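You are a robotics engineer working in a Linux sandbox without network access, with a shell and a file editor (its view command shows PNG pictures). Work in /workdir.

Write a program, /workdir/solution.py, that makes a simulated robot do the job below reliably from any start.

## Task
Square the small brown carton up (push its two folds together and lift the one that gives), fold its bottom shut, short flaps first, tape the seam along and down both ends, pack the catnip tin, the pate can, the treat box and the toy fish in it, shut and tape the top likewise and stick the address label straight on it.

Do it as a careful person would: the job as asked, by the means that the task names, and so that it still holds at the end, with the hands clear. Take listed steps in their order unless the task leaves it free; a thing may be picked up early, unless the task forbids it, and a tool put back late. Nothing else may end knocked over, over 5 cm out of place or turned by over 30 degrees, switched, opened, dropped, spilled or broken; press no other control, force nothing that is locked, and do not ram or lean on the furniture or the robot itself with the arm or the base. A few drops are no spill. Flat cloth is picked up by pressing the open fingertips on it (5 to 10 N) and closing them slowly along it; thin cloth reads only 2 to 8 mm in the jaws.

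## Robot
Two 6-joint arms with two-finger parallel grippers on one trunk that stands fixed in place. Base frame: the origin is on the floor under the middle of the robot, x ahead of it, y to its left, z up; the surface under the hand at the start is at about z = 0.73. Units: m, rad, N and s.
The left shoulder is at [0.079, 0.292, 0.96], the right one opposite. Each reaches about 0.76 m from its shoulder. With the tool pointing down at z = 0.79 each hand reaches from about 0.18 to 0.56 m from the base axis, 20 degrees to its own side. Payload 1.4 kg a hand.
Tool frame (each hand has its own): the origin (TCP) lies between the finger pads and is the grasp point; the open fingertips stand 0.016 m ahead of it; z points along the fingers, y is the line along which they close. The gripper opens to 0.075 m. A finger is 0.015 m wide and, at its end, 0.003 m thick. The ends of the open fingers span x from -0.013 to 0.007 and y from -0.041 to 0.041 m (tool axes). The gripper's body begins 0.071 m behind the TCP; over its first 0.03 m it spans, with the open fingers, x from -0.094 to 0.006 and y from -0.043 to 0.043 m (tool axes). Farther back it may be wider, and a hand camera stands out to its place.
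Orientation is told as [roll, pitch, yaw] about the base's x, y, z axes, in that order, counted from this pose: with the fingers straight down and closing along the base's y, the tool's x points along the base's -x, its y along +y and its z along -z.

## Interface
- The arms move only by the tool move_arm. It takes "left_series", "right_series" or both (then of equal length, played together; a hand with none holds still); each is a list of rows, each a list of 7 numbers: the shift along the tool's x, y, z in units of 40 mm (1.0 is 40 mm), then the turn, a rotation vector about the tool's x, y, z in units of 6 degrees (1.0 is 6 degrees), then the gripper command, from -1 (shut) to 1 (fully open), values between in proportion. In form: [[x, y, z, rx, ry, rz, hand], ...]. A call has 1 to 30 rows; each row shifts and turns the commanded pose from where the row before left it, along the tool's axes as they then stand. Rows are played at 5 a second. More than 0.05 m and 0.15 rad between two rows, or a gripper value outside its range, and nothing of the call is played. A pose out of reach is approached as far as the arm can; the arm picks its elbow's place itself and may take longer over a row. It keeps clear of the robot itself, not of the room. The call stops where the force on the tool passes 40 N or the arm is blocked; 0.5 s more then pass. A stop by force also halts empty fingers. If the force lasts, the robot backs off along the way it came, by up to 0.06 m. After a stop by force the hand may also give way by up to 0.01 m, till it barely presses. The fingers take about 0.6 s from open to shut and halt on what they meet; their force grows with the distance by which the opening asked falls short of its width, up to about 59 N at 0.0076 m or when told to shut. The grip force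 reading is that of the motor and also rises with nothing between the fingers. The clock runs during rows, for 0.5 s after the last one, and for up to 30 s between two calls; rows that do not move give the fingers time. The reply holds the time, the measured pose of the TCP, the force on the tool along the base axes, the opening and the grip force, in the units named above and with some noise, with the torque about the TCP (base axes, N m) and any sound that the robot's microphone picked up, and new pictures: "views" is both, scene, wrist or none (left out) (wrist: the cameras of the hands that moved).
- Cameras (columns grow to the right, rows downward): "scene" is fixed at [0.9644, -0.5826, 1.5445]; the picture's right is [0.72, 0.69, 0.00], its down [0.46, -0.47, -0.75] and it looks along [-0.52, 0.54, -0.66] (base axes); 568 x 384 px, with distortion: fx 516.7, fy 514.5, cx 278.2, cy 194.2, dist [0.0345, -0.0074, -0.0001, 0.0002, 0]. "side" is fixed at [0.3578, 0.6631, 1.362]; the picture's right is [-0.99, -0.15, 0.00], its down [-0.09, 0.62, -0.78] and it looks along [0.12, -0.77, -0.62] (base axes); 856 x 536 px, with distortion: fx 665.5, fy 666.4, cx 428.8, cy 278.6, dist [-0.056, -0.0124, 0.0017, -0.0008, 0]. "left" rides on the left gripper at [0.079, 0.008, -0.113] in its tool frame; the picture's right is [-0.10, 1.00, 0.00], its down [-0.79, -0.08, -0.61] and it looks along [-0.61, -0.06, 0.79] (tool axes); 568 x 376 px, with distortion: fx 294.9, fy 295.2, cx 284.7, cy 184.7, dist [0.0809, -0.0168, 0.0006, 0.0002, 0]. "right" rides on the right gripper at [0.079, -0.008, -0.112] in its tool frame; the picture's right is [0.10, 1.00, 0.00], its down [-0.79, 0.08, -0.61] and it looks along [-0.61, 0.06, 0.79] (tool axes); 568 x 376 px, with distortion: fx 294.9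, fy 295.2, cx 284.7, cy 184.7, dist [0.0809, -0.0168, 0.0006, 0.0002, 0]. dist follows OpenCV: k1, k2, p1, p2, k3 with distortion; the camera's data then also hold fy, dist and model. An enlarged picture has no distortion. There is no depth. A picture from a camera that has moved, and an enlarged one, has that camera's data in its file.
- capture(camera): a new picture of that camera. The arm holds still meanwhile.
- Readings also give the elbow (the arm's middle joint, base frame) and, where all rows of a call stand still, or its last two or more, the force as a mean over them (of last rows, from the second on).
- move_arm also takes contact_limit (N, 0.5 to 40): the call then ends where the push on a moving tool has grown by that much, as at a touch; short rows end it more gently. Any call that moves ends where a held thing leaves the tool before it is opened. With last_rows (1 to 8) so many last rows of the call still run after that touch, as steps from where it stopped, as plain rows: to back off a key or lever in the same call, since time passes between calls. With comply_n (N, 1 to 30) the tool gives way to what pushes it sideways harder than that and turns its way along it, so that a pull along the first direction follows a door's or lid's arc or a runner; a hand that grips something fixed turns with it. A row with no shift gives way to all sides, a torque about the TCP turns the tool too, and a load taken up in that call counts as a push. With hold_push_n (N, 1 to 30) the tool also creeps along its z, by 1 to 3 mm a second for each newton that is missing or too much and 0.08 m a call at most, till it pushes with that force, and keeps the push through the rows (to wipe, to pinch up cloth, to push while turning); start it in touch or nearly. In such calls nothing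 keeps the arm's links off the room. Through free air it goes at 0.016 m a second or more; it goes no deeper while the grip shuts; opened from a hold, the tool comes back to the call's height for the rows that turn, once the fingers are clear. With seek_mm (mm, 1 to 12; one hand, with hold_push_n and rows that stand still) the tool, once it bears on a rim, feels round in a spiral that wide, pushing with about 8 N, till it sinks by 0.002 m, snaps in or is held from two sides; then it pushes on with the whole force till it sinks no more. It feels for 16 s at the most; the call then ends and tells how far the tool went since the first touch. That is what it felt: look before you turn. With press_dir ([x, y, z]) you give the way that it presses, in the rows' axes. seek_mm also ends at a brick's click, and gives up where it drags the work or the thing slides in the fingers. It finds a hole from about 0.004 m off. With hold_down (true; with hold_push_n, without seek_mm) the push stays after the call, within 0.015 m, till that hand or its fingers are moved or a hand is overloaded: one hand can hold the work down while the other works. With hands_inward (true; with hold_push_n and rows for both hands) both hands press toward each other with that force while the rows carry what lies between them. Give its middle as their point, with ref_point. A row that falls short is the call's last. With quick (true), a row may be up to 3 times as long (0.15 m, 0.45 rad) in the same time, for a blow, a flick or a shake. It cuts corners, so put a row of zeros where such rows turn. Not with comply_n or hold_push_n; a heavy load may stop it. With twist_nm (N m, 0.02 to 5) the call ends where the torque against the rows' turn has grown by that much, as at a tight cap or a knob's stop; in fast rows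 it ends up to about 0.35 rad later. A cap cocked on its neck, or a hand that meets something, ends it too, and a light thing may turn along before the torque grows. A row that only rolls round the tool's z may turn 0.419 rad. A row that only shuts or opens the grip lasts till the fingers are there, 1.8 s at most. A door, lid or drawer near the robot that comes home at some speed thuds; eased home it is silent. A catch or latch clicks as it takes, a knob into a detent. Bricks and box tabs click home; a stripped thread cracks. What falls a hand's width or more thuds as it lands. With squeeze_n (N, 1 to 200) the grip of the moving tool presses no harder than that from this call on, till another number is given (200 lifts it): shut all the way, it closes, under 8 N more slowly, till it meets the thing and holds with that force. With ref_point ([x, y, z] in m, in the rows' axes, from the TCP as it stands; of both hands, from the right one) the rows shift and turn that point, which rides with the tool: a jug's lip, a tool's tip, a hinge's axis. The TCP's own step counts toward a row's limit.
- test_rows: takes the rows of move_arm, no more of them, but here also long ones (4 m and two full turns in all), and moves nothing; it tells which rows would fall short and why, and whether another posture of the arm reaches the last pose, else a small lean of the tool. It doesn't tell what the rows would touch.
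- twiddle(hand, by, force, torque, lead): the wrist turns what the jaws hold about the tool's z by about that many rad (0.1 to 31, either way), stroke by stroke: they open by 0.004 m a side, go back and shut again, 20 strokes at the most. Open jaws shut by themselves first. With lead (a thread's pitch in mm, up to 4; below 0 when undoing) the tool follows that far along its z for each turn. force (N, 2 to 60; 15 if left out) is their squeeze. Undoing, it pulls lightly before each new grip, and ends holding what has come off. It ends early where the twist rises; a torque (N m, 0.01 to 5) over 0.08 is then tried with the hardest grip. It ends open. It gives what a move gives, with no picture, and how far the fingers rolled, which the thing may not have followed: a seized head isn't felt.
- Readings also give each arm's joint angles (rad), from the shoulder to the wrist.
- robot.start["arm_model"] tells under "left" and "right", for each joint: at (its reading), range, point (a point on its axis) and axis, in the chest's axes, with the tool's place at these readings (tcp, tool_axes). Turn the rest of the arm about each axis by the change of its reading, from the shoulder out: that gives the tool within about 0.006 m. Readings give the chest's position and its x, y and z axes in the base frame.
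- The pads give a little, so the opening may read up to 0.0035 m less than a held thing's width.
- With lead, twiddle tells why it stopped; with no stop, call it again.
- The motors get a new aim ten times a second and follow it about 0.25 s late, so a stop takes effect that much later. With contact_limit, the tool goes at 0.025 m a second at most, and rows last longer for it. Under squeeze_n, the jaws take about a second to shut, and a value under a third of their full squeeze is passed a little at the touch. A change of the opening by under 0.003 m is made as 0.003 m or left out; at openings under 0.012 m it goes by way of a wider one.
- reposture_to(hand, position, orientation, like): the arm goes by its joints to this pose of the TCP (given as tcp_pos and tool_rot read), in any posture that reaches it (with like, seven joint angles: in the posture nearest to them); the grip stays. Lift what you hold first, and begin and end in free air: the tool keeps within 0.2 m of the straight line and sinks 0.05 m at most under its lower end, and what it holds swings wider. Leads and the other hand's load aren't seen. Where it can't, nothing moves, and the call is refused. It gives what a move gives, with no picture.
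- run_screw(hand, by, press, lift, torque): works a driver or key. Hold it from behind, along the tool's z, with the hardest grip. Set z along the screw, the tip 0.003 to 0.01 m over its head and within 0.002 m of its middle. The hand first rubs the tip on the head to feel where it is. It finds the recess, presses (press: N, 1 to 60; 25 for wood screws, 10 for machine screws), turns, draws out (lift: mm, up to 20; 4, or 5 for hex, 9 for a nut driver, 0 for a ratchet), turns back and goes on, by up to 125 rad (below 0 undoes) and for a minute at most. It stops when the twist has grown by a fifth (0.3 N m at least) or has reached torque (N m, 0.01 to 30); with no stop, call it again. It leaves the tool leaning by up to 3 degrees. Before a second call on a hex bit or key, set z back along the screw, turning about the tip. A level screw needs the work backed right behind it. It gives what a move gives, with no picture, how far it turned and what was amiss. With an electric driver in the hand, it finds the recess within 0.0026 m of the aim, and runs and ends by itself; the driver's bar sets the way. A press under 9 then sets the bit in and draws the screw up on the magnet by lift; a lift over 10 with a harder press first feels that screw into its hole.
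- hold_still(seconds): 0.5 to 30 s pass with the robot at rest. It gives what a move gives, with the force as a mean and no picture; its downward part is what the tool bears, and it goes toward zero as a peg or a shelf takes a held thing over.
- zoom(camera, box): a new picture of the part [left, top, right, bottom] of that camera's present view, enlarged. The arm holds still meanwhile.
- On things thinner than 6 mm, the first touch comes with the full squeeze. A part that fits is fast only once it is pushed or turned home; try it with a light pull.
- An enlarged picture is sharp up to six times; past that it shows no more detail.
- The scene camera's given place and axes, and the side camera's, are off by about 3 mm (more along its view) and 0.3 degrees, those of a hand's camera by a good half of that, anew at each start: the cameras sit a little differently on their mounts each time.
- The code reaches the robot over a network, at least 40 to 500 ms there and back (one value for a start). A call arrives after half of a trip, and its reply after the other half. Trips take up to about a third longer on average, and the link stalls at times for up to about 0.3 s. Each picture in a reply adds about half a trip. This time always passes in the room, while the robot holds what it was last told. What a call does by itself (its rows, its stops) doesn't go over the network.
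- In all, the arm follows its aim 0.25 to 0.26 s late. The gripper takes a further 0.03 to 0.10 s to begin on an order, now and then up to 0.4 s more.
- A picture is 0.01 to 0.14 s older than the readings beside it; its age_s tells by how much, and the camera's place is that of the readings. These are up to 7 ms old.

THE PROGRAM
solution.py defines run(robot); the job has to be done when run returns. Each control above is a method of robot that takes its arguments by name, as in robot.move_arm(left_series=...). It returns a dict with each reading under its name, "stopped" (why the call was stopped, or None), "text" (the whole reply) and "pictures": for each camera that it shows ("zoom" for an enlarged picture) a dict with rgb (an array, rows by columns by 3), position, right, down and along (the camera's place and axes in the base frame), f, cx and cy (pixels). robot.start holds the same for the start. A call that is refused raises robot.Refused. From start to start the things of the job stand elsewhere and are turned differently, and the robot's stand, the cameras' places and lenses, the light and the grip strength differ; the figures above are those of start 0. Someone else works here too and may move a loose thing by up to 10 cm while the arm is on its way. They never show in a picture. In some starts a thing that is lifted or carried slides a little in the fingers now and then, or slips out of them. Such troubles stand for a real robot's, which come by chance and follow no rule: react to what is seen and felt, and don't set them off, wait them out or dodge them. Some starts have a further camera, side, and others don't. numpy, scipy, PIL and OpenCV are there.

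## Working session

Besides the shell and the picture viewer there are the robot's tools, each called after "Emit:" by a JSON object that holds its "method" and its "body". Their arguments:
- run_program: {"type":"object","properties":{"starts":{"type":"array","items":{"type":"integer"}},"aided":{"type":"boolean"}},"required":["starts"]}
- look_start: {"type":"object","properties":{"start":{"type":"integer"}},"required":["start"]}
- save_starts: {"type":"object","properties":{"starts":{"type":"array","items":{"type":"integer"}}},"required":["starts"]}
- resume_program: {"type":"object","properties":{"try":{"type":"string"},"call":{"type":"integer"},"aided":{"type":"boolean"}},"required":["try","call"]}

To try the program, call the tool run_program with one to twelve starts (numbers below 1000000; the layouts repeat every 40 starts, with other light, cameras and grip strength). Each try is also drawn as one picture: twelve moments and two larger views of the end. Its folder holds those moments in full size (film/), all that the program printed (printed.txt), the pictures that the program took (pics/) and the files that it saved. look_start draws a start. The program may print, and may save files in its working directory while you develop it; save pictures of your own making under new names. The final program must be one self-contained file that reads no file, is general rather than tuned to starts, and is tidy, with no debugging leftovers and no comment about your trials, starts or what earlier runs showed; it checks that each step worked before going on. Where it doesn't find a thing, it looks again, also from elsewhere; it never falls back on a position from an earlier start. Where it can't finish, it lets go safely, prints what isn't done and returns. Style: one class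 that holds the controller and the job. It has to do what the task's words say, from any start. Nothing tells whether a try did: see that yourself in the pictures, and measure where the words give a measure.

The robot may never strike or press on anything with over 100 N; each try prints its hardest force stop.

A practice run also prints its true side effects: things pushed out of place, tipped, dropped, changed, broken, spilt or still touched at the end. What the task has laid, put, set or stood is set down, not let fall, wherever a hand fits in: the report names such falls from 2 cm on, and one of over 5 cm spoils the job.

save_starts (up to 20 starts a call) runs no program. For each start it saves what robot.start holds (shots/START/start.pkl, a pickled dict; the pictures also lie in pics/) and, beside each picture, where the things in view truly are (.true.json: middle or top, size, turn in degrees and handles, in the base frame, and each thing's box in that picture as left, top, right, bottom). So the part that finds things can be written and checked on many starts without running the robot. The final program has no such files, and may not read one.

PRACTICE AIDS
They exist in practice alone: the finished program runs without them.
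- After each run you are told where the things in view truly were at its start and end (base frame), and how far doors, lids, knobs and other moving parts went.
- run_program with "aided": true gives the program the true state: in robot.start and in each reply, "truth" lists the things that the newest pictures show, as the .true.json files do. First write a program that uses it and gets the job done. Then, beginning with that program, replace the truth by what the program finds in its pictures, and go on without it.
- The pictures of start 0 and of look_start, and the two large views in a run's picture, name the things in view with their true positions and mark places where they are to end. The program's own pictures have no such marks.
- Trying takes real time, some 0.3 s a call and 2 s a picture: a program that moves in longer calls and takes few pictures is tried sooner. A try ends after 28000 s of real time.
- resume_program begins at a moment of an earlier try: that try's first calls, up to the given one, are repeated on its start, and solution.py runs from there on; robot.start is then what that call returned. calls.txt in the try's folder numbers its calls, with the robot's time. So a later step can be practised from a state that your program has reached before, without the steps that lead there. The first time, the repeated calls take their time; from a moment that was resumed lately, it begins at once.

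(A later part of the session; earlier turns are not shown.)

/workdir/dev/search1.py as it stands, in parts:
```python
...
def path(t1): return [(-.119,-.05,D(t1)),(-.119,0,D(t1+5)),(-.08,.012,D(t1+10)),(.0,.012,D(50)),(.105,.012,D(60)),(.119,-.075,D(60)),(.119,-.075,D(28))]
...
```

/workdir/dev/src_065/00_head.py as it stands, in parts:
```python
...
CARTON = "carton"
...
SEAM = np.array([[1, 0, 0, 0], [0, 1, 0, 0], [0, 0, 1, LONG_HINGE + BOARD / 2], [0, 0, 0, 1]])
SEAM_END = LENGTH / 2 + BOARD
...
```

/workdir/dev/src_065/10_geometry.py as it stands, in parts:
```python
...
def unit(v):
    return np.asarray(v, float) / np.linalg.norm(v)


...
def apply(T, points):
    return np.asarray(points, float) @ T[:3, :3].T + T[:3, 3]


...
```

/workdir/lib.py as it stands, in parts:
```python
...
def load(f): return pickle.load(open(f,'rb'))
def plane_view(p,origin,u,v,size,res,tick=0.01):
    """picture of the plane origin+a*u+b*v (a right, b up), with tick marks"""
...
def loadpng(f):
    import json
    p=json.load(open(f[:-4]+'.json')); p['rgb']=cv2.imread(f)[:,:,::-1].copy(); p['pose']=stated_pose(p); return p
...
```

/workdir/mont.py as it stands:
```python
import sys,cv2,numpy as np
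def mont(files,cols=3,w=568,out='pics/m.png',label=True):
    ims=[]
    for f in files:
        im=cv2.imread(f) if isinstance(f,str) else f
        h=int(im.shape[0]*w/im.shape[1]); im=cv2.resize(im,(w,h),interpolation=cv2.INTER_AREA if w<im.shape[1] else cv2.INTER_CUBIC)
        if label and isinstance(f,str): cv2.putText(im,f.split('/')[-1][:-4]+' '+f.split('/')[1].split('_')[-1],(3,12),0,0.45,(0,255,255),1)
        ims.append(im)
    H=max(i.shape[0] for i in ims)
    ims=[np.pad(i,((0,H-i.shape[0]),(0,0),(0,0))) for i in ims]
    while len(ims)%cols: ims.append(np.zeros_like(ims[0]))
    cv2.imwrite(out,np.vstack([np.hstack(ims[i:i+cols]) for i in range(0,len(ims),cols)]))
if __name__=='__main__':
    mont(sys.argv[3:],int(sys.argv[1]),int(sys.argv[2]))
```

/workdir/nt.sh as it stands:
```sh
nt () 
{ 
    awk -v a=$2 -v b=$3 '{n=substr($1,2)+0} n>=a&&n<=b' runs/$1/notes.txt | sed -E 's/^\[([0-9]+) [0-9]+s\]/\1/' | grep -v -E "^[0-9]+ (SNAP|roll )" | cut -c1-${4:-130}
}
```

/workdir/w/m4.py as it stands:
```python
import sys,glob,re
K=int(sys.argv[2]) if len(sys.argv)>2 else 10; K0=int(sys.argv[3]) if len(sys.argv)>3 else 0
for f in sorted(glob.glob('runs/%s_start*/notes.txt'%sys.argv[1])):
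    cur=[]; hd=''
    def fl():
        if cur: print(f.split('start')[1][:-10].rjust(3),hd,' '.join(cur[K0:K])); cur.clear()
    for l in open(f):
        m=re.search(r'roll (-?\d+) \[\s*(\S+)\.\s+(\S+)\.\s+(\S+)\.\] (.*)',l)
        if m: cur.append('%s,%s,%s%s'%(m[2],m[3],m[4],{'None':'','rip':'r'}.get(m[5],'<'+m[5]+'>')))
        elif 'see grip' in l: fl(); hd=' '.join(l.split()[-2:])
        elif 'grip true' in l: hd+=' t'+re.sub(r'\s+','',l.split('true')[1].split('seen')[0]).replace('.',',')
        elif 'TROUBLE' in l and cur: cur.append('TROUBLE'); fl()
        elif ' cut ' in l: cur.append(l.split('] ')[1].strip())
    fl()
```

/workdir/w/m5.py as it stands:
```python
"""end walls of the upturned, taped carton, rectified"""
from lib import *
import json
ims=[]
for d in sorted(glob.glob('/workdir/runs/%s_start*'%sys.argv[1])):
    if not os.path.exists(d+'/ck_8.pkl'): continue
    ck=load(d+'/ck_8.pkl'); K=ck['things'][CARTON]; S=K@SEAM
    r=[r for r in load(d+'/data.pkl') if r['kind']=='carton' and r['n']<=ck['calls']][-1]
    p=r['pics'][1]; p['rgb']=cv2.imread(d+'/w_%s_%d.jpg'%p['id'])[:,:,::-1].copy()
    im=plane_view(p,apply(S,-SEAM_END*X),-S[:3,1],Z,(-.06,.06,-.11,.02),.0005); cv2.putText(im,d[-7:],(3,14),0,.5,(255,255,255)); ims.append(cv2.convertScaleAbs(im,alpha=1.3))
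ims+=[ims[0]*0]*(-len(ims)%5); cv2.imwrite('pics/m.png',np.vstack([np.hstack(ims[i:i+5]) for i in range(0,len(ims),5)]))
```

View /workdir/pics/m.png

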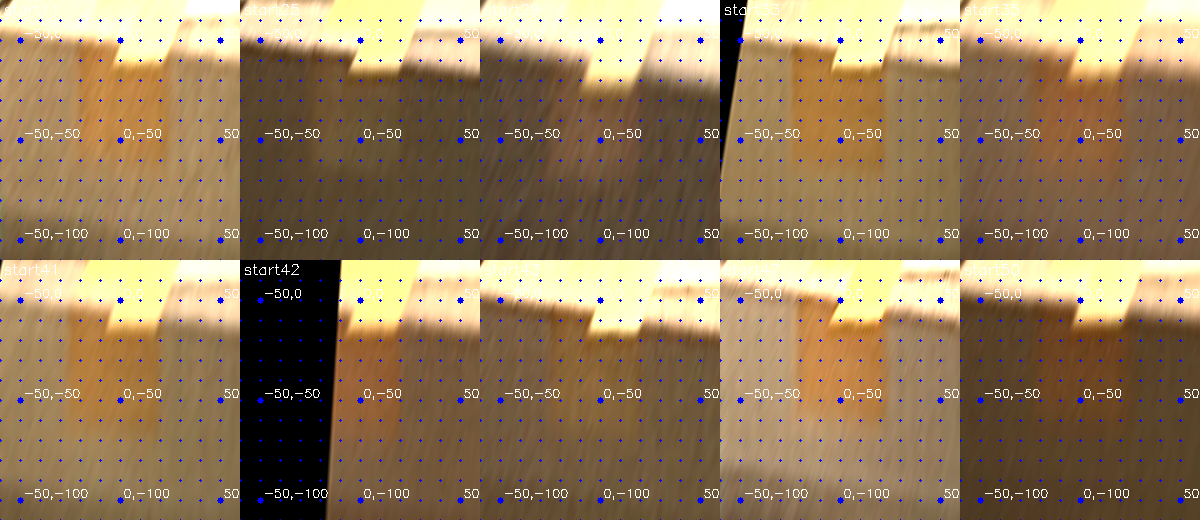

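```bash
cd /workdir && cat > w/m6.py <<'EOF'
"""far end walls of the finished carton, rectified from the fixed cameras"""
from lib import *
ims=[]
for d in sorted(glob.glob('/workdir/runs/%s_start*'%sys.argv[1])):
    if not os.path.exists(d+'/ck_15.pkl'): continue
    S=load(d+'/ck_15.pkl')['things'][CARTON]@SEAM
    P=[loadpng(f) for f in sorted(glob.glob(d+'/pics/*_zoom.png'))[-2:]]; o=apply(S,SEAM_END*X)
    p=max(P,key=lambda p:unit(p['pose'][:3,3]-o)@S[:3,0])
    im=plane_view(p,o,S[:3,1],Z,(-.08,.08,-.12,.03),.0005,0); cv2.putText(im,d[-7:],(3,14),0,.5,(255,255,255)); ims.append(cv2.convertScaleAbs(im,alpha=150/np.median(im[100:200,:,2])))
ims+=[ims[0]*0]*(-len(ims)%5); cv2.imwrite('pics/m.png',np.vstack([np.hstack(ims[i:i+5]) for i in range(0,len(ims),5)]))
EOF
./r w/m6.py 065
```

```text
(no output)
```

View /workdir/pics/m.png

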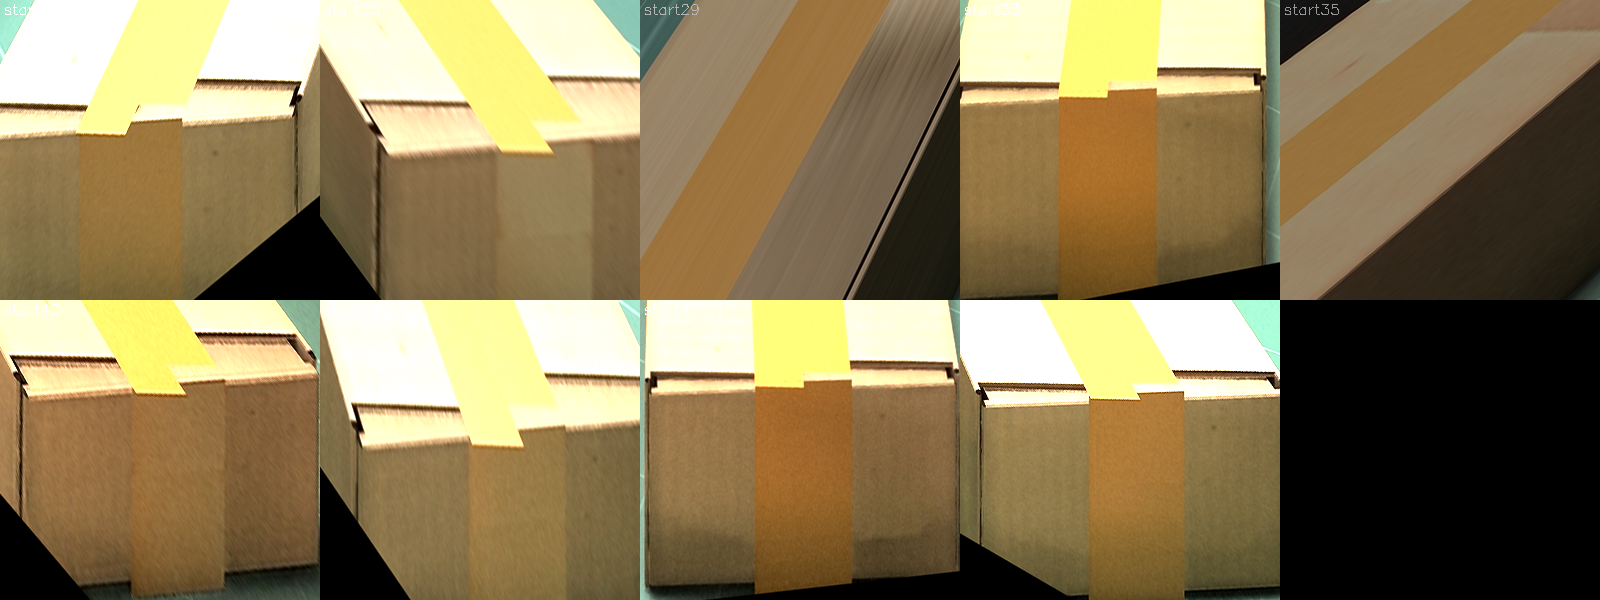

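```bash
cd /workdir; . ./nt.sh; nt 065_start35 430 441 | grep carton; nt 065_start35 450 463 | grep carton; nt 065_start33 238 240; nt 065_start50 178 180; grep -h "calibration\|offset" runs/065_start{35,33,50}/notes.txt | sed -E 's/ +/ /g' | cut -c1-220; cat w/g8.py; time ./r w/g8.py 065 2>&1 | tail -40
```

```text
432 see carton 0.73 [ 0.401 -0.024  0.784] yaw -52 up 1 shear 90 [-32. -32. -32. -32.]
440 see carton 0.73 [ 0.402 -0.021  0.784] yaw -51 up 1 shear 90 [-33.  37. -31. -32.]
440 BAD carton [ 0.403 -0.023  0.784] yaw -52 up 1.00 shear 92 [-31 -32 -31 -31  90  90  90  90]
454 see carton 0.76 [ 0.402 -0.024  0.784] yaw -52 up 1 shear 92 [-33. -32. -32. -32.]
462 see carton 0.75 [ 0.403 -0.022  0.784] yaw -52 up 1 shear 92 [-33.  37. -31. -32.]
462 BAD carton [ 0.403 -0.023  0.784] yaw -52 up 1.00 shear 92 [-31 -32 -31 -31  90  90  90  90]
239 see carton 0.81 [0.397 0.021 0.859] yaw -113 up 1 shear 78 [1. 2. 0. 2.]
239 BAD carton [0.4   0.022 0.858] yaw -118 up 1.00 shear 90 [0 0 1 0 0 0 0 1]
240 DONE stand_up real 799 cpu 77
240 pick place 1.0 False [0.4 0. ] 1.57 now 1
240 pick shift 0.51 [1, 0.3, 'right', 6, 1]
179 see carton 0.76 [ 0.436 -0.012  0.81 ] yaw -99 up 0 shear 85 [0. 0. 0. 0.]
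179 BAD carton [ 0.443 -0.011  0.81 ] yaw -98 up 0.00 shear 84 [0 0 0 0 0 0 0 1]
180 DONE square_up real 636 cpu 62
180 pick tip up 0.52 left [ 0.408 -0.02 ]
[42 80s] calibration left 12 [ 1. -5. -1. -15. -4. -12. -2. 3. -0. 1. -5. 1. -5. -7. -0. -144.] [-0.005 -0.007 0. ] [0.8 1.1 0.4 0.2 0.8 0.3 0.6 0.4 0.3 0.6 0.9 0.7]
[42 80s] calibration right 11 [ -5. -1. 1. 14. 28. 28. 7. -2. 2. -2. -12. -6. -4. -7. 0. 38.] [-0.005 -0.007 0. ] [0.5 1.4 0.7 1.2 0.5 1.2 2.5 1.9 0.8 1.1 0.6]
[42 80s] offset [-0.005 -0.005 -0. ] [-0.005 -0.007 0. ]
[42 76s] calibration left 12 [ 6. 1. 5. 14. -46. -59. 9. 4. 3. 0. -21. 7. -5. -0. 0. -140.] [-0.006 -0.001 0. ] [0.5 0.8 0.3 1. 0.7 1. 0.9 0.5 0.3 0.3 0.4 0.3]
[42 76s] calibration right 12 [ 12. -0. -3. -56. -1. 11. -5. -13. 5. -3. -12. -10. -9. 2. -1. 48.] [-0.006 -0.001 0. ] [0.4 0.4 0.3 0.3 1.4 0.5 1.1 1.4 0.8 1.1 1.5 1.1]
[42 76s] offset [-0.005 -0.004 -0. ] [-0.006 -0.001 0. ]
[42 82s] calibration left 11 [ 2. -8. 9. 125. 27. 25. 32. -7. -3. 9. -10. -1. -5. -6. -4. -92.] [-0.006 -0.003 0. ] [0.8 3.2 0.6 1. 0.5 0.7 0.9 0.4 0.5 0.9 0.9]
[42 82s] calibration right 12 [ 2. 5. -1. -11. -11. -13. -0. -1. 5. 0. -16. 3. -6. -3. 0. 136.] [-0.006 -0.003 0. ] [0.2 0.9 0.5 0.3 1.7 0.1 1.5 0.7 0.9 0.3 0.7 1.9]
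[42 82s] offset [-0.005 -0.005 -0. ] [-0.006 -0.003 0. ]
"""carton fits against the truth"""
from w.pd import *
import sys,time,multiprocessing as mp
def one(run):
    out=[]; E=[]
    for r in records(run,'carton'):
        if CARTON not in r.get('truth',{}) or run[9:]+'@%d'%r['n'] in '1@435 1@451 22@387 22@401 2@349 2@432'.split() or ONLY and run[9:]+'@%d'%r['n'] not in ONLY: continue
        s=packer(r); s.carton_seen=False; s.views=lambda:r['pics']; log=[]; s.note=lambda *a:log.append(a[1]); s.record=lambda *a:None
        def no(*a,**k): raise Trouble('look')
        s.look_at=no; t=time.time(); K,th,F=r['truth'][CARTON]; P0=s.things[CARTON]; s0=s.shear
        try: s.see_carton()
        except Trouble: pass
        P=s.things[CARTON]
        if np.trace(K[:3,:2].T@P[:3,:2])<0: K,F=K@level(0,0,0,np.pi),np.roll(F,2,axis=1)
        d,a=apart(K,P); E.append((P-K)[:2,3]*1000); out.append((run[9:]+'@%d'%r['n'],log,d*1000,*np.degrees([a,s.shear-th,abs(F-s.flaps)[0].max()*(K[2,2]>.5)]),time.time()-t,'up %.0f shear %.0f (prior %.0f, %.0f mm %.0f deg) true %s seen %s'%(K[2,2],np.degrees(th),np.degrees(s0),*np.multiply(apart(K,P0),(1000,57.3)),np.degrees(F[0]).round(),np.degrees(s.flaps[0]).round())))
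    if E: print(run,'bias',np.median(E,0).round(1),flush=True)
    return out
ONLY=sys.argv[2:]
with mp.Pool(2) as P: O=sum(P.map(one,runs(*sys.argv[1].split()),1),[])
A=np.array([(o[1][-1],*o[2:7]) for o in O]); print(len(O),'score,mm,deg,shear,flap,s: med',np.median(abs(A),0).round(2),'p90',np.percentile(abs(A),90,axis=0).round(1))
for o in O:
    if ONLY or o[1][-1]<.6 or len(o[1])>1 or o[2]>6 or o[3]>3 or abs(o[4])>5 or o[5]>8: print(o[0],*o[1],'%.0fmm %.0fdeg shear %.0f flap %.0f %.0fs'%o[2:7],re.sub(r' +',' ',o[7].replace('.','')))
multiprocessing.pool.RemoteTraceback: 
"""
Traceback (most recent call last):
  File "/workdir/w/g8.py", line 11, in one
    try: s.see_carton()
         ~~~~~~~~~~~~^^
  File "<string>", line 1240, in see_carton
  File "<string>", line 797, in fit_carton
  File "<string>", line 774, in locate
  File "<string>", line 752, in align
  File "<string>", line 729, in tally
TypeError: string indices must be integers, not 'tuple'

During handling of the above exception, another exception occurred:

Traceback (most recent call last):
  File "/workdir/w/g8.py", line 12, in one
    except Trouble: pass
           ^^^^^^^
NameError: name 'Trouble' is not defined
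"""

The above exception was the direct cause of the following exception:

Traceback (most recent call last):
  File "/workdir/w/g8.py", line 19, in <module>
    with mp.Pool(2) as P: O=sum(P.map(one,runs(*sys.argv[1].split()),1),[])
                                ~~~~~^^^^^^^^^^^^^^^^^^^^^^^^^^^^^^^^^^
NameError: name 'Trouble' is not defined
real	0m2.340s
user	0m3.558s
sys	0m0.364s
```

```bash
cd /workdir; ls; wc -l src/*
```

```text
build.py
dev
ed.py
f_.py
geo.py
grid.py
kin.py
last.sh
lg.py
lib.py
mock.py
mockall.sh
mont.py
nt.sh
pics
r
runs
shots
show.sh
sm.sh
solution.py
src
start0
tab.py
w
   121 src/00_head.py
   285 src/10_geometry.py
    68 src/15_bodies.py
   102 src/20_pictures.py
   231 src/25_matching.py
   166 src/50_control.py
   119 src/55_planning.py
    67 src/60_looking.py
   140 src/65_seeing.py
   196 src/70_goods.py
   528 src/75_carton.py
   146 src/80_tape.py
   122 src/85_label.py
    71 src/90_job.py
  2362 total
```

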